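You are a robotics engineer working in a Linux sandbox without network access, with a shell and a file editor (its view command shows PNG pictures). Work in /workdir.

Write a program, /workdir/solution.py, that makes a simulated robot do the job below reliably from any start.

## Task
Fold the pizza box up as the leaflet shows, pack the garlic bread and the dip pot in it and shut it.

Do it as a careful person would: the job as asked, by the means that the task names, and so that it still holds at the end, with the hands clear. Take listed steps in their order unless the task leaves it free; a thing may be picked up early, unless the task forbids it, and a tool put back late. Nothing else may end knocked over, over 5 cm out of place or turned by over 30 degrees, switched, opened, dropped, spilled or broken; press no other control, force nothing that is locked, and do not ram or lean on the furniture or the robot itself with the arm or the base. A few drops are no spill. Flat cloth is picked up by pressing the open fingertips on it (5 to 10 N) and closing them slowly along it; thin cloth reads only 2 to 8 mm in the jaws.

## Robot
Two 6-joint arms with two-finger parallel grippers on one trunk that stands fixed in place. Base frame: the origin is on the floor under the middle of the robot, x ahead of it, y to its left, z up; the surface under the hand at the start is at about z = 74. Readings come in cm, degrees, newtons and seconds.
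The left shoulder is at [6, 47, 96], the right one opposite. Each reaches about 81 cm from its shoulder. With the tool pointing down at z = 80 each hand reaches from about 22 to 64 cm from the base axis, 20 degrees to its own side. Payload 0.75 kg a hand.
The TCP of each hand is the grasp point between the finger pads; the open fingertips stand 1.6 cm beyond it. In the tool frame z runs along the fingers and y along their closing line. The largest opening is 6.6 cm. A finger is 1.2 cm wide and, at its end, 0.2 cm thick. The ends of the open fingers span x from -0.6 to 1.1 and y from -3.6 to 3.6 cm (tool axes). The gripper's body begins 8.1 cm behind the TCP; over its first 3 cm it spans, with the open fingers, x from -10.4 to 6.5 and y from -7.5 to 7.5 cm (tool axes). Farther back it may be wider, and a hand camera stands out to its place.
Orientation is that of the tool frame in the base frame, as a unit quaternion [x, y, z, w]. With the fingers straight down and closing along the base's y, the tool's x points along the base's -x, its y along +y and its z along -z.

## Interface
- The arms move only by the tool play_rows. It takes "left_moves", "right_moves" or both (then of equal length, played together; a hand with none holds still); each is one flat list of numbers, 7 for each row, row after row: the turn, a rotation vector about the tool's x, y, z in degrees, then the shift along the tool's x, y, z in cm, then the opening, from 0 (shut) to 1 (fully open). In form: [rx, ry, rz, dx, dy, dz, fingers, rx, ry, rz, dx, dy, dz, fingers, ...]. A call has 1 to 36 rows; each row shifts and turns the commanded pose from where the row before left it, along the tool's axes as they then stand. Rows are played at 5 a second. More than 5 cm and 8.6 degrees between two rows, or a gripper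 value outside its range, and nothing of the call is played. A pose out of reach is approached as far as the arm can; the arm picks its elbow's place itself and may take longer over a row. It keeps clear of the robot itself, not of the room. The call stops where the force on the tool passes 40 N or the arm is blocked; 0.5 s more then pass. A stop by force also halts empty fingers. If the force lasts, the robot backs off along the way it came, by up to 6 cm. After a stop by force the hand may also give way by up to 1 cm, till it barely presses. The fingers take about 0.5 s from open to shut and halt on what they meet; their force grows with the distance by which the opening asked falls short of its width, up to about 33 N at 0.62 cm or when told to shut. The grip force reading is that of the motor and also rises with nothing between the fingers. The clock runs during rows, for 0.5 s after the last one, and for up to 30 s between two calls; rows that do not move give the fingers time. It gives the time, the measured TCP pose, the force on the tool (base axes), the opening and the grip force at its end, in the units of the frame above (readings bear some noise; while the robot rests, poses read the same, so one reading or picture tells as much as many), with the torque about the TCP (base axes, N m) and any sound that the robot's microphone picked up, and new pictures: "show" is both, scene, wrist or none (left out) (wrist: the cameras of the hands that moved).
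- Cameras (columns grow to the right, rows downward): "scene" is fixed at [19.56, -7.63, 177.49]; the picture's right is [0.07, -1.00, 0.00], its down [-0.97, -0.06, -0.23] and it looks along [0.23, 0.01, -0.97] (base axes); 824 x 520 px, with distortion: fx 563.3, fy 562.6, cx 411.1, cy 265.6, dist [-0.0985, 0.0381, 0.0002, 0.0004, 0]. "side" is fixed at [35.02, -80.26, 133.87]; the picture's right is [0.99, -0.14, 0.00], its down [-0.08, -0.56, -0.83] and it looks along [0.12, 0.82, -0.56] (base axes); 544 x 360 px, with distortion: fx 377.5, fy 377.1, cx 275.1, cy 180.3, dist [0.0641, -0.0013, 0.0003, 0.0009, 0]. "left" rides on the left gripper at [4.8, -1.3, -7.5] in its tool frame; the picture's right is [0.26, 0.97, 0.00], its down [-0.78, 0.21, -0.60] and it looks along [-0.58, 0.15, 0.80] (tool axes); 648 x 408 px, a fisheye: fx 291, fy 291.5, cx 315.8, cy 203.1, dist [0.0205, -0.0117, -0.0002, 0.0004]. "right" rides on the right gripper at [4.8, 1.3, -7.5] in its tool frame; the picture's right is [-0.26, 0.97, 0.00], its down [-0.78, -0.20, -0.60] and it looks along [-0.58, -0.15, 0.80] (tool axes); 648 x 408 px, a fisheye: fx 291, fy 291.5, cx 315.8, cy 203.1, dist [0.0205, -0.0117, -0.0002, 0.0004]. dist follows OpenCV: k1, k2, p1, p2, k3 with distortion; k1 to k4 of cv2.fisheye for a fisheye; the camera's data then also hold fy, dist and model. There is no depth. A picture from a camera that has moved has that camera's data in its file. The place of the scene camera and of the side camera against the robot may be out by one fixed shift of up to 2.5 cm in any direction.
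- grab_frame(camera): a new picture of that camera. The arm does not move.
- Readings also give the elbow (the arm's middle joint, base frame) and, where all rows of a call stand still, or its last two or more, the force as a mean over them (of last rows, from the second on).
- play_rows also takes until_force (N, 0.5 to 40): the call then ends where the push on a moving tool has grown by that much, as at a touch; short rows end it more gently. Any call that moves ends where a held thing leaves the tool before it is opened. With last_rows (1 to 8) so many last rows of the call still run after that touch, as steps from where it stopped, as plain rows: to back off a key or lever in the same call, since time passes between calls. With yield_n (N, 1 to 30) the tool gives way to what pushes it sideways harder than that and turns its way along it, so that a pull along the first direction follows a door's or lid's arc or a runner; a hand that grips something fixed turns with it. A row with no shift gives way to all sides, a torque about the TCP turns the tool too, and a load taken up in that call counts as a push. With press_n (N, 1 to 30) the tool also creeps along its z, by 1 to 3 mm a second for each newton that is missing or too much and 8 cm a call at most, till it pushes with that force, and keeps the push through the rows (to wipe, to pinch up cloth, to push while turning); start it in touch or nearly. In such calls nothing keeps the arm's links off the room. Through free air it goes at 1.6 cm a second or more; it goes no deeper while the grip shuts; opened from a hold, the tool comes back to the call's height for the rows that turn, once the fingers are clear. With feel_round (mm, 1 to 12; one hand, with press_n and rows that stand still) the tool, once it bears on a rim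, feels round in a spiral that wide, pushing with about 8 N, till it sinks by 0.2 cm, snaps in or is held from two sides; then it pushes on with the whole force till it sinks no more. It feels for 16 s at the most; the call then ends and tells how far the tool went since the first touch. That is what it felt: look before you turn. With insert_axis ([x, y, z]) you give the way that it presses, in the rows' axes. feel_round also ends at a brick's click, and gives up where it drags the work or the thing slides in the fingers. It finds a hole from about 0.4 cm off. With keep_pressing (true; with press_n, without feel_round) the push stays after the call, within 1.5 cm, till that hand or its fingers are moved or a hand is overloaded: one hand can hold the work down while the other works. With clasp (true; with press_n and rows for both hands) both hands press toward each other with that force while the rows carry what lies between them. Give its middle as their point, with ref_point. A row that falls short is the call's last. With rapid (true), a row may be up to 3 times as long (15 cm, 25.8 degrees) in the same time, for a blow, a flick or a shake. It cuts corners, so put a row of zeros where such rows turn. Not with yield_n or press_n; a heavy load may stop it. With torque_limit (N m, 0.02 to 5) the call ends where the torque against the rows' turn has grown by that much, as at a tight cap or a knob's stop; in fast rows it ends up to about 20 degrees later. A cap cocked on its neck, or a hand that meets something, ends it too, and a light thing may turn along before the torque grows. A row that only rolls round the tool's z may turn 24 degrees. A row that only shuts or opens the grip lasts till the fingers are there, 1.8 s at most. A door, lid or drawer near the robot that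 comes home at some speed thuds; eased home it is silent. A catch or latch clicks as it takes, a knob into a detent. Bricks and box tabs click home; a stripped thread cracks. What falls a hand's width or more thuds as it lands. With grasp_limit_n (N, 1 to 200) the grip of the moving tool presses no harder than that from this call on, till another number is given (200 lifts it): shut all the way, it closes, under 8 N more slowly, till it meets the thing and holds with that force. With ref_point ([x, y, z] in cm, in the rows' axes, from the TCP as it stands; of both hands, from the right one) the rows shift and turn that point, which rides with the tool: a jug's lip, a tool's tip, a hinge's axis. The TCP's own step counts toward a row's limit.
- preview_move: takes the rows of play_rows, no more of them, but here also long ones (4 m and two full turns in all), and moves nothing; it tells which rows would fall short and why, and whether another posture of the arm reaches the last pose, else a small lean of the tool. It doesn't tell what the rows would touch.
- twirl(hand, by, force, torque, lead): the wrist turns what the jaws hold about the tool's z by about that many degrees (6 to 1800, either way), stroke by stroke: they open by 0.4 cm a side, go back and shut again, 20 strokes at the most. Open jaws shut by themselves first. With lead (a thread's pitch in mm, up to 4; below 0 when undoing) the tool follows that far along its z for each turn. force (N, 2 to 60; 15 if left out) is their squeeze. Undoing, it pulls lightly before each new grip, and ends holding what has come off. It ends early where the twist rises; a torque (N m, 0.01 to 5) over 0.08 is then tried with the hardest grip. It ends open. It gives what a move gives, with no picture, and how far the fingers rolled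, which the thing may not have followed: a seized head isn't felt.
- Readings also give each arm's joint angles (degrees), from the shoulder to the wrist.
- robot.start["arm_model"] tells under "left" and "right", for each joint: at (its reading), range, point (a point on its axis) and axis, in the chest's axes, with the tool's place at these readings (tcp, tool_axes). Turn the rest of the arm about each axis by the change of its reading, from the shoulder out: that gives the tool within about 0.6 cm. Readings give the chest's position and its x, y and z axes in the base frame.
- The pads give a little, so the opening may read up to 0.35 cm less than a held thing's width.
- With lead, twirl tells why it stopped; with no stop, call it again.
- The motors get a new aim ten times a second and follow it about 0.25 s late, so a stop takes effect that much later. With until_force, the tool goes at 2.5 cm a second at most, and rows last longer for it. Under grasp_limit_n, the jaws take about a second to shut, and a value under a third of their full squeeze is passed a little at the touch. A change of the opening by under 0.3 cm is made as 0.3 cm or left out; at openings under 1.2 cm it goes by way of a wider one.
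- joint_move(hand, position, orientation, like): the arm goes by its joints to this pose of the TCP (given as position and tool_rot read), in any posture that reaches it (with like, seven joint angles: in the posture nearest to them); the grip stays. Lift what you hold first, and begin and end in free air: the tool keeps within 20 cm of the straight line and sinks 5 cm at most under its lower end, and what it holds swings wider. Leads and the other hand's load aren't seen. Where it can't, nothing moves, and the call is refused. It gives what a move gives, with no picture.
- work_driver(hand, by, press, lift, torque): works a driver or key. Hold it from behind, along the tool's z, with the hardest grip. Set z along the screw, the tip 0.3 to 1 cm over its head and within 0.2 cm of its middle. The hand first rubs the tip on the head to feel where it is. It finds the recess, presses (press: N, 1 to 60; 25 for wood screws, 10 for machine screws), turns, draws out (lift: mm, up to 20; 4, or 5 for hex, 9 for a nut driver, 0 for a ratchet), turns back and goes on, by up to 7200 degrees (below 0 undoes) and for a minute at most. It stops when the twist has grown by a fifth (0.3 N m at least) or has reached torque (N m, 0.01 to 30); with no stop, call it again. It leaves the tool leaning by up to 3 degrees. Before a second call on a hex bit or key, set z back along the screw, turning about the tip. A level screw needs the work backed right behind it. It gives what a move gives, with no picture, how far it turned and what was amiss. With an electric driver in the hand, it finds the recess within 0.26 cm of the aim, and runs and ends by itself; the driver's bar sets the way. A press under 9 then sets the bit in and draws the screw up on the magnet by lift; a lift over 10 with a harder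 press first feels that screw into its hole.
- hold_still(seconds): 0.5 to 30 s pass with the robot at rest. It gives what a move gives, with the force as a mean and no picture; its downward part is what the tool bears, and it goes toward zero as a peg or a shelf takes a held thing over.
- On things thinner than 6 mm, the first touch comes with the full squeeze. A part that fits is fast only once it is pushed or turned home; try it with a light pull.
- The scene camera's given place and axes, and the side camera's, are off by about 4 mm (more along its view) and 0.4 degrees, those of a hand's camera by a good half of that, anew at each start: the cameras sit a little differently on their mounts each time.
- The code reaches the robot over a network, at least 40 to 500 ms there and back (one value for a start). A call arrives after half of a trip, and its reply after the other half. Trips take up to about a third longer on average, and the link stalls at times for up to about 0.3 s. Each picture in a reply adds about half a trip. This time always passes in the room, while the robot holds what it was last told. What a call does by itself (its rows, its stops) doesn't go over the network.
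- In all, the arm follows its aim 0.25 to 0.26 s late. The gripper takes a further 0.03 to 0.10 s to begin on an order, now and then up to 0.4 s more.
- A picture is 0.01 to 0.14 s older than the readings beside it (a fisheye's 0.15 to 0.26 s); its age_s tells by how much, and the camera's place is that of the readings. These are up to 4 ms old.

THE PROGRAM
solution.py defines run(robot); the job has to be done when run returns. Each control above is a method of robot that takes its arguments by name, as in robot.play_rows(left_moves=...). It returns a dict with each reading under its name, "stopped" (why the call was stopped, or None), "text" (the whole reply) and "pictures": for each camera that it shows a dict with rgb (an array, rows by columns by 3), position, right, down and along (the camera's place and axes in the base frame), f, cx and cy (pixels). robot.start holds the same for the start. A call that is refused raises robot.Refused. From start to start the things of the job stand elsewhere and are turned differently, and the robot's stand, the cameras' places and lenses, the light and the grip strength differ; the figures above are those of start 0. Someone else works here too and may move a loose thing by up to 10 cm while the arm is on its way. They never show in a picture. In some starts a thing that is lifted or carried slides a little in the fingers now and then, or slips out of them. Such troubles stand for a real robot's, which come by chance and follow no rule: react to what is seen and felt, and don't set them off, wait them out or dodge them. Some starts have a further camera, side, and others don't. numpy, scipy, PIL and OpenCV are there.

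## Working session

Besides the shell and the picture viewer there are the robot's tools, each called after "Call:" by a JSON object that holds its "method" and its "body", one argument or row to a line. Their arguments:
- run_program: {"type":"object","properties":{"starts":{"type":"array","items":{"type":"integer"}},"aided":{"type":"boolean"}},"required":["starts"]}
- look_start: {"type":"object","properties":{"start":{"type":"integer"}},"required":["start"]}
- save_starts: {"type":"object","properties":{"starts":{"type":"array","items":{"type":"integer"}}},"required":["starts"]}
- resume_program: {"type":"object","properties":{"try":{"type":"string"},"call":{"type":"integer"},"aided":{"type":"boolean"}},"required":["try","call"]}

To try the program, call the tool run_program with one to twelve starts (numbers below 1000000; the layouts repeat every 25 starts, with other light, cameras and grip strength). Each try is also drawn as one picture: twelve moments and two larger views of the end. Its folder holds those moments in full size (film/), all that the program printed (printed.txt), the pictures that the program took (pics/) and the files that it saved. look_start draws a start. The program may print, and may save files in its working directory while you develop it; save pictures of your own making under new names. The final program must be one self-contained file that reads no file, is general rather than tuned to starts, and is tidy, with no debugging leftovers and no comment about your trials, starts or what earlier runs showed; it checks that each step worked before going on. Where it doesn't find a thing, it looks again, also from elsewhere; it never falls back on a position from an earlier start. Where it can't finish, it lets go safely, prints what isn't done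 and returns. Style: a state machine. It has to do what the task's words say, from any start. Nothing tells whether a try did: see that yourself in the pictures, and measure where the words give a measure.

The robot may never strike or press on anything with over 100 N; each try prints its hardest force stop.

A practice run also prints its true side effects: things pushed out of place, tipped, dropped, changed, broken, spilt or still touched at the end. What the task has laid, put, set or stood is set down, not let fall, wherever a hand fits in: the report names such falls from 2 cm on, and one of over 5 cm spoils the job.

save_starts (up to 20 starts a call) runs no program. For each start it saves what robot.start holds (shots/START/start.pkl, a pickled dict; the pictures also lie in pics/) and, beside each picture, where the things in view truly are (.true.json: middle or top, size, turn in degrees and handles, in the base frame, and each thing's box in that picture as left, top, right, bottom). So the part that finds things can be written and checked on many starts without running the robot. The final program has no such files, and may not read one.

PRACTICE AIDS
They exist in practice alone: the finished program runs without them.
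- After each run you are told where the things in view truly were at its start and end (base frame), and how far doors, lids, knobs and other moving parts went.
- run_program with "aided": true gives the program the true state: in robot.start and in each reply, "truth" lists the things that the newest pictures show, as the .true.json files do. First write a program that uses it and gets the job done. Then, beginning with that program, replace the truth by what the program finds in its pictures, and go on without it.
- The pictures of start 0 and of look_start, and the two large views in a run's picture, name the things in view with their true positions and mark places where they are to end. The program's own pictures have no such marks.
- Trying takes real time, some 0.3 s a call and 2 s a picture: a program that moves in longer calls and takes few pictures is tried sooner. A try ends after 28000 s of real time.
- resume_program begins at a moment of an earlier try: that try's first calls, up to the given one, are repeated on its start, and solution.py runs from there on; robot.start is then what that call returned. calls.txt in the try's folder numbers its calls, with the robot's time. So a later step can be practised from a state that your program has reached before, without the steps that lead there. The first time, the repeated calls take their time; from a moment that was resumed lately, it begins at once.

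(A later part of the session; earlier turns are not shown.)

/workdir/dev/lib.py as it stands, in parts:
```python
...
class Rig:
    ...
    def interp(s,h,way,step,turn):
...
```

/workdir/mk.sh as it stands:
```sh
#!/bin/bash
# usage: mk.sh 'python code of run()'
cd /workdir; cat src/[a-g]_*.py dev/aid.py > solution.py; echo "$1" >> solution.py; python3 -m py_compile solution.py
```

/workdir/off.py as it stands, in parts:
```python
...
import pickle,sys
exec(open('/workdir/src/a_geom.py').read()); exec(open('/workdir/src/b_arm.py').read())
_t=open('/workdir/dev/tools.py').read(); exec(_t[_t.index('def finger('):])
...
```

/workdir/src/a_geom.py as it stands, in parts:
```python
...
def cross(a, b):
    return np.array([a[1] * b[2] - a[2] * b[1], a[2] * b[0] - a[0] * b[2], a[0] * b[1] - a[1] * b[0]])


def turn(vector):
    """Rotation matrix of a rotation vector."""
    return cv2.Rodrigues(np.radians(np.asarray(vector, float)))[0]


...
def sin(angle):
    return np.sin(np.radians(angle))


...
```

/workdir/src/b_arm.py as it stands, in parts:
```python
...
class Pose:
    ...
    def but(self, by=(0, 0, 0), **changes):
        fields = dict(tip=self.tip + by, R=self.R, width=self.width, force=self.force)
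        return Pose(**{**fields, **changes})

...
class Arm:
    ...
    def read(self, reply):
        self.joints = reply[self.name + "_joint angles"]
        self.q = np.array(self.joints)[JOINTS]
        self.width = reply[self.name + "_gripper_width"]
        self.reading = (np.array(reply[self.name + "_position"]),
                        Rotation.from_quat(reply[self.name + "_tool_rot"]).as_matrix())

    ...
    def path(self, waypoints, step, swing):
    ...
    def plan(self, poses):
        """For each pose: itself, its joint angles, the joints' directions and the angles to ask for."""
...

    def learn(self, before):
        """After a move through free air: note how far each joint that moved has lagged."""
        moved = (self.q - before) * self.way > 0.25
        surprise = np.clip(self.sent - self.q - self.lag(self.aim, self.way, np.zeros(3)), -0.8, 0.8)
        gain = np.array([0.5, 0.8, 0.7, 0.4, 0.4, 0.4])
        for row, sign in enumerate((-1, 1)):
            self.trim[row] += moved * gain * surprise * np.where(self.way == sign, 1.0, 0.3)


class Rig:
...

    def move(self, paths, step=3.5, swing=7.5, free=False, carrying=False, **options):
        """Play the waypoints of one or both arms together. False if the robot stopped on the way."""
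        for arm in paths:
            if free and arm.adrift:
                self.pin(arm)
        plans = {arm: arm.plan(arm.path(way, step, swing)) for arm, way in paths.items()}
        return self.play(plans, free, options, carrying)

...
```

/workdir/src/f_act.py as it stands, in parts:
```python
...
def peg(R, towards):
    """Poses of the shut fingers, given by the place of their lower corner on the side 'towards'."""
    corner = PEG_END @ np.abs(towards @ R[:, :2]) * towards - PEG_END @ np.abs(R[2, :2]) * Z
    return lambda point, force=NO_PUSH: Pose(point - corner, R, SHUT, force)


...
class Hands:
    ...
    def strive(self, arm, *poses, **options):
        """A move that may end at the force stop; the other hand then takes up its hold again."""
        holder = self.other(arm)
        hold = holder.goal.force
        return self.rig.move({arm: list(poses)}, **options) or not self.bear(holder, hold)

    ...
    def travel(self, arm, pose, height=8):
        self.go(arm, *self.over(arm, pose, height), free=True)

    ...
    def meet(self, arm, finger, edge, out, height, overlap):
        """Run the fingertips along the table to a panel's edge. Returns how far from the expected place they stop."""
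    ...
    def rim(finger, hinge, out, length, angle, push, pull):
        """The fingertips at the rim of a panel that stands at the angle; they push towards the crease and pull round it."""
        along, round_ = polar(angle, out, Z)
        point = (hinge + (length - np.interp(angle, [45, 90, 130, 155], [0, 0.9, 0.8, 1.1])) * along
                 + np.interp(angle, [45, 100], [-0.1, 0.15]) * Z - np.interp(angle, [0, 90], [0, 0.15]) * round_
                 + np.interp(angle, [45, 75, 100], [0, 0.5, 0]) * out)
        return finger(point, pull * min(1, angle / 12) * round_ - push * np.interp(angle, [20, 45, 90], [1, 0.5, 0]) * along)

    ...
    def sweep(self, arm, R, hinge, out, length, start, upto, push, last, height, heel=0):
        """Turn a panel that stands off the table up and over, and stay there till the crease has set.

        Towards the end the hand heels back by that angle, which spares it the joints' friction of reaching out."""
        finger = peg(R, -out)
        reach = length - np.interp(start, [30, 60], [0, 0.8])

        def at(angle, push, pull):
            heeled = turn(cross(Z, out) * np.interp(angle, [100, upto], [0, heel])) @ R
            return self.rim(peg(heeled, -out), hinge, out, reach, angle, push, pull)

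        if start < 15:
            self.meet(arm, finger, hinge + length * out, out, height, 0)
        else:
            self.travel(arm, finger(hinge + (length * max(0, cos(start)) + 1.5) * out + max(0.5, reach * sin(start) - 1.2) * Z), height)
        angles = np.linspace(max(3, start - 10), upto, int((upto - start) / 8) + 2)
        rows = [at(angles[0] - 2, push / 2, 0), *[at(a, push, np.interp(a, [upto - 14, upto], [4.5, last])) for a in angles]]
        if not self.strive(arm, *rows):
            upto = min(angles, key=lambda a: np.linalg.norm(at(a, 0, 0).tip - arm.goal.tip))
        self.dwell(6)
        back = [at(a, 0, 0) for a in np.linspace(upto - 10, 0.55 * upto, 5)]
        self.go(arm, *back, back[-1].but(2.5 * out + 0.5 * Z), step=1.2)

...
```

```bash
cd /workdir && python3 - <<'E'
p='src/f_act.py'; s=open(p).read()
old=s[s.index('        finger = peg(R, -out)\n        reach'):s.index('        if not self.strive(arm, *rows):')]
new='''        finger = peg(R, -out)
        reach = length - np.interp(start, [30, 60], [0, 0.8])
        under = min(1.2, reach * sin(start)) - (length - reach) * sin(start)

        def at(angle, push, pull):
            heeled = turn(cross(Z, out) * np.interp(angle, [100, upto], [0, heel])) @ R
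            return self.rim(peg(heeled, -out), hinge, out, reach, angle, push, pull).but(-np.interp(angle, [50, 90], [under, 0]) * Z)

        if start < 15:
            self.meet(arm, finger, hinge + length * out, out, height, 0)
        else:
            self.travel(arm, at(start, 0, 0).but((1.5 + (length - reach) + 0.8 * sin(start)) * out + 0.3 * Z), height)
        angles = np.linspace(start, upto, int((upto - start) / 8) + 2)
        rows = [at(start, push / 2, 0), *[at(a, push, np.interp(a, [start, start + 8, upto - 14, upto], [0, 4.5, 4.5, last])) for a in angles]]
'''
s=s.replace(old,new); open(p,'w').write(s)
E
./mk.sh 'def run(robot):
    j=load(robot,"113_start13","sides2"); j.tries=[]
    arm,R=j.hold_for(-1,3.0); box=j.look(); out=-box.U; hinge=box.at(-9.17,9); holder=j.other(arm); hold=holder.goal.force
    for err,push,under in ((0,6,1.2),(8,6,1.2),(-8,6,1.2),(0,4,1.2),(0,6,0.9)):
        start=true_box(j.eyes).angles["near side"]
        print("--",err,push,under,start); start+=err
        if start>45: break
        f=peg(R,-out)
        j.travel(arm,f(hinge+(4.87*cos(start)+1.9)*out+max(.5,4.87*sin(start)-.9)*Z),6)
        for a,p,q in [(start,push/2,0),(start,push,0)]+[(a,push,4.5) for a in np.arange(start+8,start+27,8)]:
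            j.go(arm,j.rim(f,hinge,out,4.87,a,p,q).but(-np.interp(a,[50,90],[under,0])*Z)); b=true_box(j.eyes)
            e=arm.now().tip-f(hinge).tip
            print("%.0f tip out %.2f z %.2f | ns %.1f F%.0f %s"%(a,e@out,e[2],b.angles["near side"],np.linalg.norm(j.rig.robot.last[arm.name+"_contact_force"]),info(arm)),np.round((arm.now().tip-arm.goal.tip)@b.axes,2))
            if b.angles["near side"]>50: break
        j.go(arm,arm.goal.but(3*out+Z,force=NO_PUSH))
'
```

```text
(no output)
```

Call:
{"method": "resume_program", "body": {
  "try": "runs/113_start13",
  "call": 329,
  "aided": true
}}

```text
start 13: the program ran to its end; ended at 516 s after 41 calls; force stops 0; side effects: pizza box is still touched; picture: runs/116_start13/film.png
truly, at the start (base frame, cm): pizza box middle [40.4, -11.9, 74.1], turned 42.0 degrees; garlic bread middle [50.4, 32.1, 75.2], turned -12.0 degrees; pizza box inside top [40.3, -11.8, 74.3], turned 42.0 degrees; dip pot middle [24.2, -30.6, 75.1], turned 35.0 degrees; pizza box left side middle [31.8, -19.7, 74.1], turned to 0.0 degrees (shut 90.0, open 0.0); pizza box left front ear middle [40.1, -28.8, 74.1], turned to -0.0 degrees (shut 90.0, open 0.0); pizza box lid middle [24.5, 5.6, 74.1], turned to 0.0 degrees (shut 90.0, open 0.0); pizza box front wall middle [48.6, -20.9, 74.1], turned to -0.0 degrees (shut 90.0, open 0.0); pizza box wall top middle [50.4, -23.0, 74.1], turned to -0.0 degrees (shut 90.0, open 0.0); pizza box back wall middle [32.3, -3.0, 74.1], turned to -0.0 degrees (shut 90.0, open 0.0); pizza box left back ear middle [23.7, -10.8, 74.1], turned to 0.0 degrees (shut 90.0, open 0.0); pizza box right lid wing middle [32.1, 13.0, 74.1], turned to 0.0 degrees (shut 90.0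, open 0.0); pizza box inner wall middle [52.3, -25.0, 74.1], turned to 0.0 degrees (shut 90.0, open 0.0); pizza box right back ear middle [40.9, 4.8, 74.1], turned to 0.0 degrees (shut 90.0, open 0.0); pizza box left lid wing middle [16.4, -1.3, 74.1], turned to 0.0 degrees (shut 90.0, open 0.0); pizza box lid flap middle [17.0, 13.9, 74.1], turned to 0.0 degrees (shut 90.0, open 0.0)
truly, at the end (base frame, cm): pizza box middle [37.9, -10.0, 74.1], turned -18.0 degrees; garlic bread middle [56.1, 49.9, 75.2], turned 0.0 degrees; pizza box inside top [38.0, -9.9, 74.3], turned -18.0 degrees; dip pot middle [56.8, -49.1, 75.1], turned -116.0 degrees; pizza box left back ear middle [31.0, 5.0, 75.3], turned to 1.2 degrees (shut 90.0, open 0.0); pizza box right side middle [46.6, -12.9, 76.6], turned to 89.7 degrees (shut 90.0, open 0.0); pizza box back wall middle [41.7, 1.5, 74.1], turned to 0.0 degrees (shut 90.0, open 0.0); pizza box left side middle [27.2, -6.5, 75.3], turned to 27.4 degrees (shut 90.0, open 0.0); pizza box right back ear middle [51.7, -2.3, 76.6], turned to -32.7 degrees (shut 90.0, open 0.0); pizza box front wall middle [34.1, -21.5, 74.2], turned to 0.0 degrees (shut 90.0, open 0.0); pizza box left lid wing middle [35.4, 16.2, 74.2], turned to 0.1 degrees (shut 90.0, open 0.0); pizza box wall top middle [33.2, -24.2, 74.2], turned to -0.0 degrees (shut 90.0, open 0.0); pizza box left front ear middle [23.3, -18.1, 75.3], turned to 0.0 degrees (shut 90.0, open 0.0); pizza box inner wall middle [32.4, -26.8, 74.2], turned to -0.0 degrees (shut 90.0, open 0.0); pizza box lid middle [45.4, 12.5, 74.1], turned to -0.0 degrees (shut 90.0, open 0.0); pizza box right lid wing middle [55.6, 9.5, 74.2], turned to 0.1 degrees (shut 90.0, open 0.0)
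truly, parts that move: pizza box left side turns from 90 (shut) to 0 (open) degrees: 0 at the start, 0 to 55.5 on the way, 27.4 at the end; pizza box left front ear turns from 90 (shut) to 0 (open) degrees: -0 at the start, -0 to -0 on the way, 0 at the end; pizza box lid turns from 90 (shut) to 0 (open) degrees: 0 at the start, 0 to 0 on the way, -0 at the end; pizza box front wall turns from 90 (shut) to 0 (open) degrees: -0 at the start, -0 to -0 on the way, 0 at the end; pizza box wall top turns from 90 (shut) to 0 (open) degrees: -0 at the start, -0 to -0 on the way, -0 at the end; pizza box back wall turns from 90 (shut) to 0 (open) degrees: -0 at the start, -0 to -0 on the way, 0 at the end; pizza box left back ear turns from 90 (shut) to 0 (open) degrees: 0 at the start, -0.8 to 7.3 on the way, 1.2 at the end; pizza box right lid wing turns from 90 (shut) to 0 (open) degrees: 0 at the start, 0 to 0.1 on the way, 0.1 at the end
-- 0 6 1.2 27.4
27 tip out 4.69 z 0.71 | ns 26.0 F24 d43p34 [-0.3  0.2 -0.2]
27 tip out 4.71 z 0.63 | ns 24.4 F26 d43p35 [-0.4  0.1 -0.3]
35 tip out 4.23 z 1.44 | ns 36.6 F17 d43p35 [-0.2  0.1 -0. ]
43 tip out 3.61 z 2.11 | ns 48.5 F14 d44p36 [-0.   0.1  0.1]
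51 tip out 2.98 z 2.63 | ns 55.5 F13 d44p37 [0.1 0.  0.2]
-- 8 6 1.2 27.5
36 tip out 4.33 z 1.44 | ns 28.8 F23 d43p36 [-0.3  0.1 -0. ]
36 tip out 4.29 z 1.39 | ns 27.9 F24 d44p36 [-0.3  0.  -0.1]
44 tip out 3.79 z 2.15 | ns 40.2 F16 d44p37 [-0.2 -0.1  0.2]
52 tip out 3.04 z 2.87 | ns 51.9 F17 d44p38 [ 0.1 -0.   0.4]
-- -8 6 1.2 27.4
19 tip out 4.78 z 0.30 | ns 25.1 F25 d43p34 [-0.2  0.1  0. ]
19 tip out 4.86 z 0.04 | ns 22.8 F31 d43p34 [-0.2  0.1 -0.2]
27 tip out 4.15 z 1.23 | ns 38.6 F16 d43p35 [0.2 0.  0.3]
35 tip out 3.54 z 1.87 | ns 47.1 F13 d44p35 [ 0.5 -0.   0.4]
43 tip out 3.27 z 2.09 | ns 51.4 F12 d44p36 [0.3 0.  0.1]
-- 0 4 1.2 27.5
28 tip out 4.40 z 0.82 | ns 28.0 F19 d43p34 [-0.1 -0.1 -0.1]
28 tip out 4.40 z 0.84 | ns 28.0 F18 d43p35 [-0.1 -0.1 -0.1]
36 tip out 3.83 z 1.67 | ns 39.5 F12 d44p35 [ 0.2 -0.2  0.2]
44 tip out 3.48 z 2.12 | ns 47.0 F12 d44p36 [ 0.1 -0.1  0.1]
52 tip out 3.00 z 2.55 | ns 54.7 F13 d44p37 [ 0.1 -0.2  0.1]
-- 0 6 0.9 27.4
27 tip out 4.29 z 1.13 | ns 27.4 F18 d43p34 [ 0.1  0.1 -0.1]
27 tip out 4.28 z 1.06 | ns 27.0 F22 d43p35 [ 0.1  0.1 -0.1]
35 tip out 3.83 z 1.84 | ns 38.3 F13 d43p35 [0.2 0.1 0.1]
43 tip out 3.36 z 2.34 | ns 45.3 F11 d44p36 [0.2 0.1 0.1]
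51 tip out 2.89 z 2.79 | ns 53.5 F12 d44p38 [0.2 0.1 0.1]
```

```bash
cd /workdir && sed -i 's/under = min(1.2, reach \* sin(start))/under = min(1.1, reach * sin(start))/; s/\[start, start + 8, upto - 14, upto\], \[0, 4.5, 4.5, last\]/[start, start + 8, upto - 14, upto], [3, 4.5, 4.5, last]/' src/f_act.py && ./mk.sh 'def run(robot):
    j=load(robot,"113_start13","back_wall"); j.tries=[]; box=j.box; arm=j.aft
    j.stand(j.fore, box.at(0, 2), leaning(25, -box.V, -box.U), 14)
    box=j.look(); out=box.V; edge=box.at(0,37.02); F=lambda:np.linalg.norm(j.rig.robot.last[arm.name+"_contact_force"])
    def trial(name,finger,press,push,gap=0.8):
        res=[]
        for k in range(4):
            u=(k%2)*2-1
            def at(reach,level,force=NO_PUSH): return finger(edge+u*box.U+reach*out+level*Z,force)
            E=lambda:np.round((arm.now().tip-at(0,0).tip)@box.axes,2)[1:]
            try:
                j.travel(arm,at(gap,.6),2 if res else 5)
                j.strive(arm,at(gap,0),at(gap,-.1,-2.5*Z),step=.35); e0=E(); floor=np.clip(e0[1],-.3,.2)
                ok=j.strive(arm,at(.75*gap,floor,-press*Z),at(.37*gap,floor,-press*Z-out),at(0,floor,-press*Z-2*out),at(-.15,floor,-press*Z-5*out),step=.35); e1=E(); f1=F()
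                r=np.clip(e1[0],-.2,.35)
                j.strive(arm,*[at(r,floor,s*(-min(2,press)*Z-push*out)) for s in(.5,1,1)],at(r,floor+1,-push*out+.5*Z),at(r-.05,floor+2,-push*out+Z),step=1.5)
                b=true_box(j.eyes); h=b.on("flap",[0,37.02,0])[2]-TABLE
                j.strive(arm,at(r,.8,-push*out),at(r+1.5,1))
                res.append("[%.1f|%.1f %.1f F%.0f%s h%.1f]"%(e0[1],*e1,f1,"" if ok else "!",h))
            except Failed as e: res.append(str(e)[:20])
        print(name,*res)
    trial("A",pad(leaning(14,out,-box.U),-out,3.2),3,9)
    trial("B",pad(leaning(7,out,-box.U),-out,5.5),3,9)
    trial("C",pad(leaning(14,out,-box.U),-out,3.2),0.5,9)
    trial("D",peg(leaning(15,box.U,out),-out),3,9)
    trial("E",peg(turn(cross(Z,out)*8)@leaning(15,box.U,out),-out),3,9)
    trial("F",pad(turn(cross(Z,box.U)*15)@leaning(7,out,-box.U),-out,5.5),3,9)
    trial("G",pad(leaning(14,out,-box.U),-out,3.2),1.5,9,0.4)
    print(true_box(j.eyes).angles["lid"],true_box(j.eyes).angles["back"])
'
```

```text
(no output)
```

Call:
{"method": "resume_program", "body": {
  "try": "runs/113_start13",
  "call": 645,
  "aided": true
}}

```text
start 13: the program ran to its end; ended at 1245 s after 156 calls; force stops 4, the hardest at 42 N; side effects: pizza box is still touched; picture: runs/117_start13/film.png
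truly, at the start (base frame, cm): pizza box middle [40.4, -11.9, 74.1], turned 42.0 degrees; garlic bread middle [50.4, 32.1, 75.2], turned -12.0 degrees; pizza box inside top [40.3, -11.8, 74.3], turned 42.0 degrees; dip pot middle [24.2, -30.6, 75.1], turned 35.0 degrees; pizza box left side middle [31.8, -19.7, 74.1], turned to 0.0 degrees (shut 90.0, open 0.0); pizza box left front ear middle [40.1, -28.8, 74.1], turned to -0.0 degrees (shut 90.0, open 0.0); pizza box lid middle [24.5, 5.6, 74.1], turned to 0.0 degrees (shut 90.0, open 0.0); pizza box front wall middle [48.6, -20.9, 74.1], turned to -0.0 degrees (shut 90.0, open 0.0); pizza box wall top middle [50.4, -23.0, 74.1], turned to -0.0 degrees (shut 90.0, open 0.0); pizza box back wall middle [32.3, -3.0, 74.1], turned to -0.0 degrees (shut 90.0, open 0.0); pizza box left back ear middle [23.7, -10.8, 74.1], turned to 0.0 degrees (shut 90.0, open 0.0); pizza box right lid wing middle [32.1, 13.0, 74.1], turned to 0.0 degrees (shut 90.0, open 0.0); pizza box inner wall middle [52.3, -25.0, 74.1], turned to 0.0 degrees (shut 90.0, open 0.0); pizza box right back ear middle [40.9, 4.8, 74.1], turned to 0.0 degrees (shut 90.0, open 0.0); pizza box left lid wing middle [16.4, -1.3, 74.1], turned to 0.0 degrees (shut 90.0, open 0.0); pizza box lid flap middle [17.0, 13.9, 74.1], turned to 0.0 degrees (shut 90.0, open 0.0)
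truly, at the end (base frame, cm): pizza box middle [34.5, 4.4, 74.1], turned -1.0 degrees; garlic bread middle [56.1, 49.9, 75.2], turned 0.0 degrees; pizza box inside top [34.5, 4.5, 74.3], turned -1.0 degrees; dip pot middle [56.8, -49.1, 75.1], turned -116.0 degrees; pizza box lid flap middle [34.9, 39.2, 74.2], turned to 0.0 degrees (shut 90.0, open 0.0); pizza box right side middle [43.6, 4.3, 76.6], turned to 91.0 degrees (shut 90.0, open 0.0); pizza box left side middle [25.3, 4.5, 76.6], turned to 88.8 degrees (shut 90.0, open 0.0); pizza box inner wall middle [34.4, -4.6, 76.7], turned to 97.4 degrees (shut 90.0, open 0.0); pizza box right back ear middle [41.0, 13.9, 76.5], turned to 84.9 degrees (shut 90.0, open 0.0); pizza box left back ear middle [28.1, 13.9, 76.7], turned to 86.9 degrees (shut 90.0, open 0.0); pizza box front wall middle [34.4, -5.3, 76.6], turned to 89.5 degrees (shut 90.0, open 0.0); pizza box wall top middle [34.4, -5.0, 79.1], turned to 81.7 degrees (shut 90.0, open 0.0); pizza box back wall middle [34.6, 16.5, 74.2], turned to 0.1 degrees (shut 90.0, open 0.0); pizza box lid middle [34.8, 28.1, 74.2], turned to -0.1 degrees (shut 90.0, open 0.0); pizza box right lid wing middle [45.4, 28.3, 74.2], turned to 0.1 degrees (shut 90.0, open 0.0); pizza box left lid wing middle [24.1, 28.6, 74.2], turned to 0.1 degrees (shut 90.0, open 0.0)
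truly, parts that move: pizza box left side turns from 90 (shut) to 0 (open) degrees: 0 at the start, 0 to 145.9 on the way, 88.8 at the end; pizza box left front ear turns from 90 (shut) to 0 (open) degrees: -0 at the start, -27.2 to 146.7 on the way, 89.6 at the end; pizza box lid turns from 90 (shut) to 0 (open) degrees: 0 at the start, -0.4 to 2.6 on the way, -0.1 at the end; pizza box front wall turns from 90 (shut) to 0 (open) degrees: -0 at the start, -0.2 to 90.7 on the way, 89.5 at the end; pizza box wall top turns from 90 (shut) to 0 (open) degrees: -0 at the start, -0 to 118.9 on the way, 81.7 at the end; pizza box back wall turns from 90 (shut) to 0 (open) degrees: -0 at the start, -1.2 to 2.3 on the way, 0.1 at the end; pizza box left back ear turns from 90 (shut) to 0 (open) degrees: 0 at the start, -23.9 to 148.1 on the way, 86.9 at the end; pizza box right lid wing turns from 90 (shut) to 0 (open) degrees: 0 at the start, 0 to 0.2 on the way, 0.1 at the end
  ? 652 run [-0.0 0.2 0.1] ffe=90-8
A [-0.1|0.7 -0.0 F7! h0.2] [-0.1|0.8 -0.1 F37 h0.2] [-0.1|-0.4 0.1 F7 h0.2] [-0.1|0.7 -0.1 F26 h0.2]
B [-0.1|0.4 -0.1 F30 h0.2] [-0.1|0.6 -0.1 F28 h0.2] [-0.1|0.8 -0.0 F6! h0.2] [-0.0|-0.1 -0.0 F20 h2.3]
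C [-0.1|-0.4 0.1 F8 h0.2] [-0.0|-0.4 0.1 F10 h0.2] [-0.1|-0.5 0.1 F9 h0.2] [-0.1|-0.4 0.1 F8 h0.2]
D [-0.1|0.3 -0.1 F22 h0.2] [-0.1|0.4 -0.1 F18 h0.2] [-0.1|0.5 -0.1 F21 h0.2] [-0.0|0.2 -0.1 F20 h0.2]
E [-0.1|0.4 -0.1 F21 h0.2] [-0.0|0.4 -0.0 F15 h0.2] [-0.0|-0.4 -0.0 F8 h0.2] [-0.1|0.7 -0.1 F23 h0.2]
F [-0.1|0.8 -0.0 F25 h0.2] [-0.0|0.5 0.0 F24 h0.2] [-0.0|0.2 -0.0 F26 h0.2] [-0.0|0.0 -0.0 F21 h0.2]
G [-0.1|0.4 -0.0 F6! h0.2] [-0.1|-0.0 -0.0 F5 h0.2] [-0.1|0.4 -0.1 F29 h0.2] [-0.1|0.5 -0.1 F18 h0.2]
-0.1 0.1
```

```bash
cd /workdir && python3 - <<'E'
p='src/b_arm.py'; s=open(p).read()
s=s.replace('''    def move(self, paths, step=3.5, swing=7.5, free=False, carrying=False, **options):''','''    def move(self, paths, step=3.5, swing=7.5, free=False, carrying=False, ease=1, **options):''')
s=s.replace('''        plans = {arm: arm.plan(arm.path(way, step, swing)) for arm, way in paths.items()}''','''        plans = {arm: arm.eased(arm.plan(arm.path(way, step, swing)), ease) for arm, way in paths.items()}''')
s=s.replace('''    def learn(self, before):''','''    def eased(self, plan, parts):
        """The plan in finer steps, so that the joints' friction is taken up by degrees."""
        asked = [self.sent] + [sent for *_, sent in plan]
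        return [(*row[:3], a + (b - a) * (k + 1) / parts) for row, a, b in zip(plan, asked, asked[1:]) for k in range(parts)]

    def learn(self, before):''')
open(p,'w').write(s)
E
./mk.sh 'def run(robot):
    j=load(robot,"113_start13","back_wall"); j.tries=[]; box=j.box; arm=j.aft
    j.stand(j.fore, box.at(0, 2), leaning(25, -box.V, -box.U), 14)
    box=j.look(); out=box.V; edge=box.at(0,37.02); F=lambda:np.linalg.norm(j.rig.robot.last[arm.name+"_contact_force"])
    def trial(name,finger,push,gap,to):
        res=[]
        for k in range(4):
            u=(k%2)*2-1
            def at(reach,level,force=NO_PUSH): return finger(edge+u*box.U+reach*out+level*Z,force)
            E=lambda:np.round((arm.now().tip-at(0,0).tip)@box.axes,2)[1:]
            try:
                j.travel(arm,at(gap,.6),2 if res else 5)
                j.strive(arm,at(gap,0),at(gap,-.25,-2.5*Z),step=.35); e0=E(); f0=F(); floor=np.clip(e0[1],-.4,.2)
                ok=j.strive(arm,at(to,floor,-3*Z-push*out),ease=4); e1=E(); f1=F()
                j.strive(arm,at(to,floor+.4,-push*out),ease=14); e2=E(); f2=F()
                r=np.clip(e2[0],-.3,.3)
                j.strive(arm,at(r,floor+1,-push*out+.5*Z),at(r-.05,floor+2,-push*out+Z),step=.6)
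                b=true_box(j.eyes); h=b.on("flap",[0,37.02,0])[2]-TABLE
                j.strive(arm,at(r,.8,-push*out),at(r+1.5,1))
                res.append("[%.2f F%.0f|%.1f %.2f F%.0f%s|%.1f %.1f h%.1f]"%(e0[1],f0,*e1,f1,"" if ok else "!",*e2,h))
            except Failed as e: res.append(str(e)[:20])
        print(name,*res)
    trial("A",pad(leaning(14,out,-box.U),-out,3.2),8,.5,.2)
    trial("B",pad(leaning(7,out,-box.U),-out,5.5),8,.5,.2)
    trial("D",peg(leaning(15,box.U,out),-out),8,.5,.2)
    trial("B2",pad(leaning(7,out,-box.U),-out,5.5),8,.8,.4)
    trial("H",pad(leaning(4,out,-box.U),-out,6.6),8,.5,0)
    trial("I",peg(leaning(0,out,-box.U),-out),8,.5,0)
'
```

```text
(no output)
```

Call:
{"method": "resume_program", "body": {
  "try": "runs/113_start13",
  "call": 645,
  "aided": true
}}

```text
start 13: the program ran to its end; ended at 1285 s after 151 calls; force stops 0; side effects: pizza box is still touched; picture: runs/118_start13/film.png
truly, at the start (base frame, cm): pizza box middle [40.4, -11.9, 74.1], turned 42.0 degrees; garlic bread middle [50.4, 32.1, 75.2], turned -12.0 degrees; pizza box inside top [40.3, -11.8, 74.3], turned 42.0 degrees; dip pot middle [24.2, -30.6, 75.1], turned 35.0 degrees; pizza box left side middle [31.8, -19.7, 74.1], turned to 0.0 degrees (shut 90.0, open 0.0); pizza box left front ear middle [40.1, -28.8, 74.1], turned to -0.0 degrees (shut 90.0, open 0.0); pizza box lid middle [24.5, 5.6, 74.1], turned to 0.0 degrees (shut 90.0, open 0.0); pizza box front wall middle [48.6, -20.9, 74.1], turned to -0.0 degrees (shut 90.0, open 0.0); pizza box wall top middle [50.4, -23.0, 74.1], turned to -0.0 degrees (shut 90.0, open 0.0); pizza box back wall middle [32.3, -3.0, 74.1], turned to -0.0 degrees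 (shut 90.0, open 0.0); pizza box left back ear middle [23.7, -10.8, 74.1], turned to 0.0 degrees (shut 90.0, open 0.0); pizza box right lid wing middle [32.1, 13.0, 74.1], turned to 0.0 degrees (shut 90.0, open 0.0); pizza box inner wall middle [52.3, -25.0, 74.1], turned to 0.0 degrees (shut 90.0, open 0.0); pizza box right back ear middle [40.9, 4.8, 74.1], turned to 0.0 degrees (shut 90.0, open 0.0); pizza box left lid wing middle [16.4, -1.3, 74.1], turned to 0.0 degrees (shut 90.0, open 0.0); pizza box lid flap middle [17.0, 13.9, 74.1], turned to 0.0 degrees (shut 90.0, open 0.0)
truly, at the end (base frame, cm): pizza box middle [34.5, 4.2, 74.1], turned -1.0 degrees; garlic bread middle [56.1, 49.9, 75.2], turned 0.0 degrees; pizza box inside top [34.5, 4.4, 74.3], turned -1.0 degrees; dip pot middle [56.8, -49.1, 75.1], turned -116.0 degrees; pizza box lid flap middle [35.3, 39.1, 74.2], turned to 0.8 degrees (shut 90.0, open 0.0); pizza box right side middle [43.6, 4.0, 76.6], turned to 91.0 degrees (shut 90.0, open 0.0); pizza box left side middle [25.3, 4.4, 76.6], turned to 88.8 degrees (shut 90.0, open 0.0); pizza box inner wall middle [34.3, -4.7, 76.7], turned to 97.4 degrees (shut 90.0, open 0.0); pizza box right back ear middle [41.1, 13.7, 76.5], turned to 84.9 degrees (shut 90.0, open 0.0); pizza box left back ear middle [28.3, 13.8, 76.7], turned to 86.9 degrees (shut 90.0, open 0.0); pizza box front wall middle [34.3, -5.5, 76.6], turned to 89.5 degrees (shut 90.0, open 0.0); pizza box wall top middle [34.3, -5.1, 79.1], turned to 81.7 degrees (shut 90.0, open 0.0); pizza box back wall middle [34.8, 16.4, 74.1], turned to 0.0 degrees (shut 90.0, open 0.0); pizza box lid middle [35.0, 27.9, 74.2], turned to -0.0 degrees (shut 90.0, open 0.0); pizza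 box right lid wing middle [45.7, 28.1, 74.2], turned to 0.1 degrees (shut 90.0, open 0.0); pizza box left lid wing middle [24.4, 28.5, 74.2], turned to 0.1 degrees (shut 90.0, open 0.0)
truly, parts that move: pizza box left side turns from 90 (shut) to 0 (open) degrees: 0 at the start, 0 to 88.8 on the way, 88.8 at the end; pizza box left front ear turns from 90 (shut) to 0 (open) degrees: -0 at the start, -0 to -0 on the way, -0 at the end; pizza box lid turns from 90 (shut) to 0 (open) degrees: 0 at the start, -0.1 to 3.2 on the way, -0 at the end; pizza box front wall turns from 90 (shut) to 0 (open) degrees: -0 at the start, -0 to 89.5 on the way, 89.5 at the end; pizza box wall top turns from 90 (shut) to 0 (open) degrees: -0 at the start, -0 to 81.7 on the way, 81.7 at the end; pizza box back wall turns from 90 (shut) to 0 (open) degrees: -0 at the start, -0 to 1.7 on the way, 0 at the end; pizza box left back ear turns from 90 (shut) to 0 (open) degrees: 0 at the start, 0 to 86.9 on the way, 86.9 at the end; pizza box right lid wing turns from 90 (shut) to 0 (open) degrees: 0 at the start, 0 to 0.1 on the way, 0.1 at the end
  ? 652 run [0.0 0.2 0.1] ffe=90-8
A [-0.06 F24|-0.3 -0.03 F9|-0.4 0.3 h0.2] [-0.06 F24|-0.3 0.06 F8|-0.4 0.5 h0.2] [-0.04 F19|-0.2 -0.01 F12|-0.3 0.3 h0.2] [-0.05 F16|-0.3 -0.01 F12|-0.4 0.6 h0.2]
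B [-0.11 F24|-0.2 0.08 F8|-0.3 0.5 h0.2] [-0.05 F30|-0.2 0.10 F9|-0.4 0.5 h0.2] [-0.10 F26|-0.4 0.25 F9|-0.5 0.6 h0.2] [-0.04 F25|-0.3 -0.01 F10|-0.4 0.5 h0.2]
D [-0.06 F20|-0.4 0.04 F9|-0.5 0.3 h2.1] [-0.07 F23|-0.5 0.01 F9|-0.5 0.3 h0.2] [-0.05 F20|-0.5 0.05 F8|-0.7 0.4 h0.2] [-0.06 F14|-0.5 -0.06 F7|-0.6 0.3 h0.2]
B2 [-0.08 F21|-0.1 0.09 F7|-0.2 0.3 h0.2] [-0.09 F22|-0.1 0.04 F6|-0.3 0.3 h0.2] [-0.08 F22|-0.1 0.04 F6|-0.1 0.2 h0.2] [-0.09 F24|-0.2 -0.03 F7|-0.3 0.3 h0.2]
H [-0.11 F28|-0.5 0.05 F6|-0.6 0.3 h0.2] [-0.08 F29|-0.6 0.26 F8|-0.8 0.4 h0.2] [-0.06 F21|-0.6 0.06 F7|-0.6 0.4 h0.2] [-0.05 F26|-0.6 0.18 F6|-0.8 0.3 h0.2]
I [-0.06 F23|-0.6 0.01 F8|-0.7 0.2 h2.0] [-0.09 F29|-0.7 0.13 F6|-0.9 0.2 h0.2] [-0.09 F23|-0.7 -0.02 F8|-0.7 0.2 h1.9] [-0.07 F28|-0.7 0.08 F10|-0.8 0.2 h1.9]
```

```bash
cd /workdir && cat src/c_see.py; cat vis.py; cat ev.py | head -40
```

```text
# ---------------------------------------------------------------- cameras

class Camera:
    def __init__(self, data, position, axes):
        self.data, self.position, self.axes = data, position, axes

    def moved(self, shift, rotation):
        return Camera(self.data, self.position + shift, turn(rotation) @ self.axes)

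    def project(self, points):
        """Pixels of points; those behind the camera land far outside the picture."""
        local = (points - self.position) @ self.axes
        x, y, z = local[..., 0], local[..., 1], local[..., 2]
        k = self.data["dist"]
        if self.data["model"] == "fisheye":
            r = np.hypot(x, y) + 1e-9
            t = np.minimum(np.arctan2(r, z), 1.6)
            s = t * t
            scale = t * (1 + s * (k[0] + s * (k[1] + s * (k[2] + s * k[3])))) / r
            a, b = x * scale, y * scale
        else:
            x, y = np.clip(x / np.maximum(z, 1e-3), -1.4, 1.4), np.clip(y / np.maximum(z, 1e-3), -1.4, 1.4)
            s = x * x + y * y
            scale = 1 + s * (k[0] + s * (k[1] + s * k[4]))
            a = x * scale + 2 * k[2] * x * y + k[3] * (s + 2 * x * x)
            b = y * scale + k[2] * (s + 2 * y * y) + 2 * k[3] * x * y
        return np.stack([self.data["f"] * a + self.data["cx"], self.data["fy"] * b + self.data["cy"]], -1)

    def normals(self, points, tangents, outwards):
        """Pixels of points on edges, and the edges' outward normals in the picture."""
        at = self.project(points)
        t = self.project(points + 0.05 * tangents) - at
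        n = np.c_[t[:, 1], -t[:, 0]] / (np.linalg.norm(t, axis=1)[:, None] + 1e-9)
        return at, n * np.where(((self.project(points + 0.05 * outwards) - at) * n).sum(1) < 0, -1, 1)[:, None]


def sample(image, pixels, outside=0.0):
    return map_coordinates(image, [pixels[..., 1], pixels[..., 0]], order=1, cval=outside)


def peaks(response, offsets):
    """Place and height of the highest point of each row, and whether it lies inside the row."""
    i, j = np.arange(len(response)), response.argmax(1)
    k = np.clip(j, 1, response.shape[1] - 2)
    a, b, c = response[i, k - 1], response[i, k], response[i, k + 1]
    fine = np.clip(0.5 * (a - c) / (a - 2 * b + c - 1e-9), -0.5, 0.5)
    return offsets[k] + fine * (offsets[1] - offsets[0]), b, j == k


class View:
    """A picture with the pose that the robot gives for it."""

    def __init__(self, name, picture, arm):
        self.name, self.arm, self.rgb = name, arm, picture["rgb"]
        data = {key: picture[key] for key in ("f", "fy", "cx", "cy", "dist", "model")}
        axes = np.stack([picture["right"], picture["down"], picture["along"]], 1)
        self.given = Camera(data, np.array(picture["position"], float), Rotation.from_matrix(axes).as_matrix())
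        if arm:
            self.q, self.width = arm.q, arm.width
            p, R = arm.kin.pose(arm.q)
            self.mount = Camera(data, (self.given.position - p) @ R, R.T @ self.given.axes)
        self.smooth = cv2.GaussianBlur(self.rgb.astype(np.float32), (0, 0), 0.8)
        self.balance(np.ones(3))

    def balance(self, grey):
        """How bright, brown and green each pixel is, given the colour of something grey."""
        self.grey = grey / grey.mean()
        red, green, blue = cv2.split(self.smooth / self.grey.astype(np.float32))
        self.light = red + green + blue
        self.brown, self.green = (red - blue) / (self.light + 20), (green - red) / (self.light + 20)

    def camera(self, error):
        """The true camera; error is its shift and turn, followed for a hand camera by the joint offsets."""
        if not self.arm:
            return self.given.moved(error[:3], error[3:6])
        p, R = self.arm.kin.pose(self.q + error[6:])
        mount = self.mount.moved(error[:3], error[3:6])
        return Camera(mount.data, p + R @ mount.position, R @ mount.axes)

    def table_colour(self, camera, centre):
        """Median colour of the bare table round a place."""
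        x, y = np.meshgrid(np.arange(-10, 22, 1.0), np.arange(-45, 45, 1.0))
        pixels = camera.project(np.stack([centre[0] + x, centre[1] + y, np.full(x.shape, TABLE)], -1).reshape(-1, 3))
        colours = np.stack([sample(self.smooth[..., c], pixels) for c in range(3)], 1)
        light = colours.sum(1)
        if np.count_nonzero(light > 30) < 100:
            return np.ones(3)
        colours = colours[light > 0.55 * np.percentile(light[light > 30], 80)]
        warmth = (colours[:, 0] - colours[:, 2]) / colours.sum(1)
        return np.median(colours[warmth < np.percentile(warmth, 10) + 0.04], 0)


# ---------------------------------------------------------------- the flat blank and calibration

CARD = 0.3
HALF_OUTLINE = [(0, -19.97), (3.3, -19.97), (3.4, -20.27), (6.9, -20.27), (7.0, -19.97), (8.65, -19.97), (8.8, -15.3),
                (9.4, -15.35), (13.0, -15.35), (13.85, -13.5), (14.04, -9.3), (14.04, 9.3), (13.85, 13.1), (13.0, 14.95),
                (9.4, 14.95), (9.0, 15.2), (10.9, 16.3), (12.84, 19.7), (12.84, 30.65), (8.8, 32.25), (8.75, 32.87),
                (8.14, 32.87), (7.24, 37.02), (0, 37.02)]
OUTLINE = np.array(HALF_OUTLINE + [(-u, v) for u, v in HALF_OUTLINE[::-1]], float)


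def edge_points(polygon, spacing):
    """Points along the longer edges of an anticlockwise polygon, with their outward normals."""
    points, normals = [], []
    for a, b in zip(polygon, np.roll(polygon, -1, 0)):
        length = np.linalg.norm(b - a)
        if length > 1.5:
            d = (b - a) / length
            for s in np.arange(0.4, length - 0.39, spacing):
                points.append([*(a + s * d), 0])
                normals.append([d[1], -d[0], 0])
    return np.array(points), np.array(normals)


OUTLINE_POINTS, OUTLINE_NORMALS = edge_points(OUTLINE, 0.6)


def on_table(place, points):
    """Points of the blank in the base frame; place is its x, y and turn."""
    return points @ turn(Z * place[2]).T + [place[0], place[1], TABLE]


def table_map(camera, layer, cell, height=TABLE + CARD):
    """A layer of a picture laid on the table top. Rows run along x from 0, columns along y from -80."""
    x, y = np.meshgrid(np.arange(0, 90, cell), np.arange(-80, 80, cell), indexing="ij")
    pixels = camera.project(np.stack([x, y, np.full(x.shape, height)], -1)).astype(np.float32)
    return cv2.remap(layer, pixels[..., 0], pixels[..., 1], cv2.INTER_LINEAR)


def match_blank(view, camera, turns, near=None):
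    """Where the blank's shape fits the brown of a picture best: its place and the fit."""
    cell, half = 0.5, 84
    lit = view.light > 0.4 * np.percentile(view.light, 75)
    evidence = table_map(camera, (np.clip((view.brown - 0.1) / 0.06, -1, 1) * lit).astype(np.float32), cell)
    evidence = np.pad(evidence, half)
    if near is not None:
        i, j = int(near[0] / cell), int((near[1] + 80) / cell)
        corner = np.maximum([i - 10, j - 10], 0)
        evidence = evidence[corner[0]:i + 11 + 2 * half, corner[1]:j + 11 + 2 * half]
    else:
        corner = np.zeros(2)
    best = (-np.inf, None)
    for angle in turns:
        shape = np.zeros((2 * half + 1, 2 * half + 1), np.uint8)
        corners = OUTLINE @ turn(Z * angle)[:2, :2].T / cell + half
        cv2.fillPoly(shape, [np.round(corners[:, ::-1] * 16).astype(np.int32)], 1, shift=4)
        pattern = 2.0 * shape.astype(np.float32) - cv2.dilate(shape, np.ones((11, 11), np.uint8))
        _, score, _, (j, i) = cv2.minMaxLoc(cv2.matchTemplate(evidence, pattern, cv2.TM_CCORR))
        if score / np.abs(pattern).sum() > best[0]:
            best = (score / np.abs(pattern).sum(), np.array([(i + corner[0]) * cell, (j + corner[1]) * cell - 80, angle]))
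    return best[1], best[0]


def outline_edges(view, camera, place, reach):
    """Points of the blank's outline, with the pixels and normals of the edges found near them."""
    points, outwards = on_table(place, OUTLINE_POINTS), OUTLINE_NORMALS @ turn(Z * place[2]).T
    lift = np.outer(((camera.position - points) * outwards).sum(1) < 0, Z) * CARD
    at, n = camera.normals(points + lift, np.cross(Z, outwards), outwards)
    offsets = np.arange(-reach - 4, reach + 4.01, 0.5)
    line = at[:, None] + offsets[None, :, None] * n[:, None]
    brown, light = sample(view.brown, line), sample(view.light, line)
    response = brown[:, 5:-11] - brown[:, 11:-5]
    response[(light[:, 16:] < 0.55 * light[:, :-16]) | (brown[:, :-16] < 0.09)] = 0
    offset, height, inside = peaks(response, offsets[8:-8])
    good = inside & (height > 0.05)
    return (OUTLINE_POINTS + lift)[good], (at + offset[:, None] * n)[good], n[good]


def edge_misfit(camera, points, pixels, normals):
    return ((camera.project(points) - pixels) * normals).sum(1)


def finger_outline(width):
    """Points, tangents and outward directions of the edges near the fingertips, in tool axes."""
    rows = []
    for s in (1, -1):
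        for t in np.linspace(0.3, 2.0, 6):
            rows.append(([0.1 + 0.3 * t, s * width / 2, TIP[2]], X, Z))
            rows.append(([-0.16 - 0.2 * t, s * width / 2, 1.6 - t], [-0.2, 0, -1], -X))
            rows.append(([0.88 + 0.21 * t, s * (width / 2 + 0.15 + 0.41 * t), 1.6 - t], [0.21, s * 0.41, -1], X))
    return [np.array(column, float) for column in zip(*rows)]


def finger_edges(view, error, reach):
    points, tangents, outwards = finger_outline(view.width)
    at, n = view.mount.moved(error[:3], error[3:6]).normals(points, tangents, outwards)
    offsets = np.arange(-reach - 1, reach + 1.01, 0.25)
    light = sample(view.light, at[:, None] + offsets[None, :, None] * n[:, None])
    offset, height, good = peaks(light[:, 8:] - light[:, :-8], offsets[4:-4])
    good &= height > 25
    return points[good], (at + offset[:, None] * n)[good], n[good]


def align_view(view, camera, place):
    """The outline's edges in one view, found by shifting and turning that view's camera alone."""
    seen, _ = match_blank(view, camera, place[2] + np.arange(-9, 9.1, 1.5), near=place)
    x = np.zeros(6)
    for reach in (16, 10, 6, 3):
        points, pixels, normals = outline_edges(view, camera.moved(x[:3], x[3:]), seen, reach)
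        world = on_table(seen, points)
        x = least_squares(lambda x: np.r_[edge_misfit(camera.moved(x[:3], x[3:]), world, pixels, normals), x[:3], x[3:] / 3],
                          x, loss="cauchy", f_scale=max(0.7, reach / 6), max_nfev=15).x
    return points, pixels, normals


SPREAD = {"hand": np.r_[[0.25] * 3, [0.25] * 3, 0.6, 0.4, 0.4, 1.5, 0.8, 3.0], "fixed": np.r_[[1.5] * 3, [0.4] * 3]}


def calibrate(views, place):
    """Find the blank's place and each camera's errors together, from views of the flat blank.

    Returns the place, the errors by camera and the share of the edges that fit."""
    spread = {v.name: SPREAD["hand" if v.arm else "fixed"] for v in views}
    ends = np.cumsum([3] + [len(s) for s in spread.values()])
    slots = {name: slice(a, b) for name, a, b in zip(spread, ends, ends[1:])}
    x = np.r_[place, np.zeros(ends[-1] - 3)]
    for reach in (None, 6, 3, 3):
        if reach:
            edges = [outline_edges(v, v.camera(x[slots[v.name]]), x[:3], reach) for v in views]
        else:
            edges = [align_view(v, v.camera(x[slots[v.name]]), place) for v in views]
        fingers = [(v, finger_edges(v, x[slots[v.name]], reach or 14)) for v in views if v.arm and v.width > 6]

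        def misfit(x):
            parts = [edge_misfit(v.camera(x[slots[v.name]]), on_table(x[:3], e[0]), *e[1:]) for v, e in zip(views, edges)]
            parts += [edge_misfit(v.mount.moved(*x[slots[v.name]][:6].reshape(2, 3)), *e) for v, e in fingers]
            return np.concatenate(parts)

        def cost(x):
            e, scale = misfit(x), 1.0 if reach else 3.0
            soft = np.sign(e) * scale * np.sqrt(np.log1p((e / scale) ** 2))
            return np.r_[soft / 3, x[3:] / np.concatenate(list(spread.values()))]

        x = least_squares(cost, x, max_nfev=12).x
    return x[:3], {name: x[slot] for name, slot in slots.items()}, np.mean(np.abs(misfit(x)) < 1.2)


"""exec me: sources + loaders for logged looks"""
import pickle,glob,sys,time
for f in sorted(glob.glob('/workdir/src/[a-e]_*.py')): exec(compile(open(f).read(),f,'exec'))
import common
from common import sheet,label,gam
np.set_printoptions(precision=1,suppress=True,linewidth=200)
class Run:
    def __init__(s,name):
        s.dir=glob.glob(f'/workdir/runs/{name}*')[0]; s.looks=[]
        with open(s.dir+'/looks.pkl','rb') as f:
            while True:
                try: s.looks.append(pickle.load(f))
                except EOFError: break
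        files=sorted((f for f in glob.glob(s.dir+'/pics/*.png') if '/000_' not in f),key=lambda f:int(f.split('/')[-1].split('_')[0])); ns=[x[0] for L in s.looks for x in L['shots']]; s.file=dict(zip(ns,files))
        S=common.start(0); s.arms={n:Arm(n,S) for n in HANDS}
        ck=glob.glob(s.dir+'/ck_*.pkl')
        class U(pickle.Unpickler):
            def persistent_load(u,i): return (lambda n:object.__new__(globals().get(n) or type(n,(),{}))) if i=='make' else None
        job=U(open(ck[0],'rb')).load()[2]
        for n in HANDS: s.arms[n].kin=job.rig.arms[n].kin
    def view(s,shot):
        n,cam,p,arms=shot; p=dict(p,rgb=cv2.imread(s.file[n])[...,::-1].copy())
        assert cam in s.file[n].split('/')[-1]
        for k,(q,w) in arms.items(): s.arms[k].q,s.arms[k].width=q,w
        return View(cam,p,s.arms.get(cam))
    def views(s,L):
        for k in HANDS: s.arms[k].offset=L['errors'][k][6:]
        return [s.view(x) for x in L['shots']]
    def at(s,n): return min(s.looks,key=lambda L:abs(L['n']-n))
def draw(view,cam,box,scale=1,colour=(0,255,255)):
    im=cv2.resize(gam(view.rgb,.8),None,fx=scale,fy=scale,interpolation=cv2.INTER_CUBIC)
    for n in PANELS:
        c=box.corners(n)
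        for a,b in zip(c,np.roll(c,-1,0)):
            for p in cam.project(a+np.linspace(0,1,max(2,int(np.linalg.norm(b-a)*1.5)))[:,None]*(b-a)):
                if abs(p).max()<2000: cv2.circle(im,tuple(np.round((p+.5)*scale-.5).astype(int)),1,colour,-1)
    return im
class Off(Eyes):
    def __init__(s,run):
        s.fixed=['scene','side']; s.run=run; L=run.looks[0]; g={}
        for v in run.views(L): g.setdefault(v.name,[]).append((lambda c:c/c.mean())(v.table_colour(v.given,L['place'] if v.arm else (42,0))))
        s.greys={k:np.median(x,0) for k,x in g.items()}; s.errors=L['errors']; s.skip=()
    def sights(s,names=None): return [Sight(v,s.errors[v.name],s.greys[v.name]) for v in sorted(s.run.views(s.L),key=lambda v:v.name!='scene') if v.name not in s.skip and (not names or v.name in names)]
    def do(s,L,prior=None):
        s.L=L; s.box=prior or Box(*L['prior']); s.doubt=L['doubt']; return s.look(triples(L,s.box))
def short(k): return ''.join(w[0] for w in k.split()) if ' ' in k else k

LIKELY={('side',0,30):8,('side',0,110):88,('ear',-60,5):-33,('ear',-50,110):86,('front',0,20):6,('top',0,60):35,('top',0,100):72,('front',0,25):8,('front',0,22):8,('front',0,70):50,
 ('front',35,95):90,('top',60,105):85,('inner',0,105):95,('back',0,22):2,('lid',0,22):2,('back',0,70):30,('lid',0,35):8,('wing',0,90):45,('back',0,25):3,('wing',20,125):93,
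 ('back',80,95):89,('lid',55,85):64,('back',78,95):88,('lid',70,97):88,('flap',20,105):88,('back',20,95):88,('lid',20,100):94,('flap',20,100):85}
def triples(L,box):
    R={}
    for k,v in L['ranges'].items():
        if len(v)==3: R[k]=v; continue
        m=LIKELY.get((k.split()[-1],*v),np.clip(box.angles[k],*v))
        if k=='flap' and v==(-10,85) and L['true'][1][k]>20: m=57
        R[k]=(v[0],m,v[1])
    return R
"""ev.py RUNS [noside] [chain]: tracker errors on logged looks"""
import os; os.environ['OMP_NUM_THREADS']=os.environ['OPENBLAS_NUM_THREADS']='1'
exec(open('vis.py').read()); cv2.setNumThreads(1)
for name in sys.argv[1].split(','):
    r=Run(name); e=Off(r); e.skip=('side',) if 'noside' in sys.argv else (); last=None; T=0; N=0; P=[]
    for L in r.looks:
        if L['kind']!='look' or L['ranges'] is None: continue
        prior=Box(*L['prior'])
        if 'chain' in sys.argv and last is not None:
            prior=Box(prior.place+last[0],{k:a+last[1][k] for k,a in prior.angles.items()})
        t=time.process_time(); b=e.do(L,prior); T+=time.process_time()-t; N+=1
        tp,ta=L['true']; dp=b.place-tp; da={k:b.angles[k]-ta[k] for k in CREASES}; last=(dp,da); P.append(dp)
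        bad={k:d for k,d in da.items() if abs(d)>(2.5 if k in L['ranges'] else 4)}
        if 'all' in sys.argv or bad or abs(dp[:2]).max()>.15 or abs(dp[2])>.7:
            print(name[-7:],L['n'],L['where'],'[%.2f %.2f %.1f]'%tuple(dp),' '.join(f"{'*' if k in L['ranges'] else ''}{short(k)}={ta[k]:.0f}{d:+.0f}({e.spread[3+CREASES.index(k)]:.1f})" for k,d in bad.items()))
    print(name,N,'looks %.1fs each'%(T/N),'place rms',np.round(np.sqrt(np.mean(np.square(P),0)),2).tolist())
```

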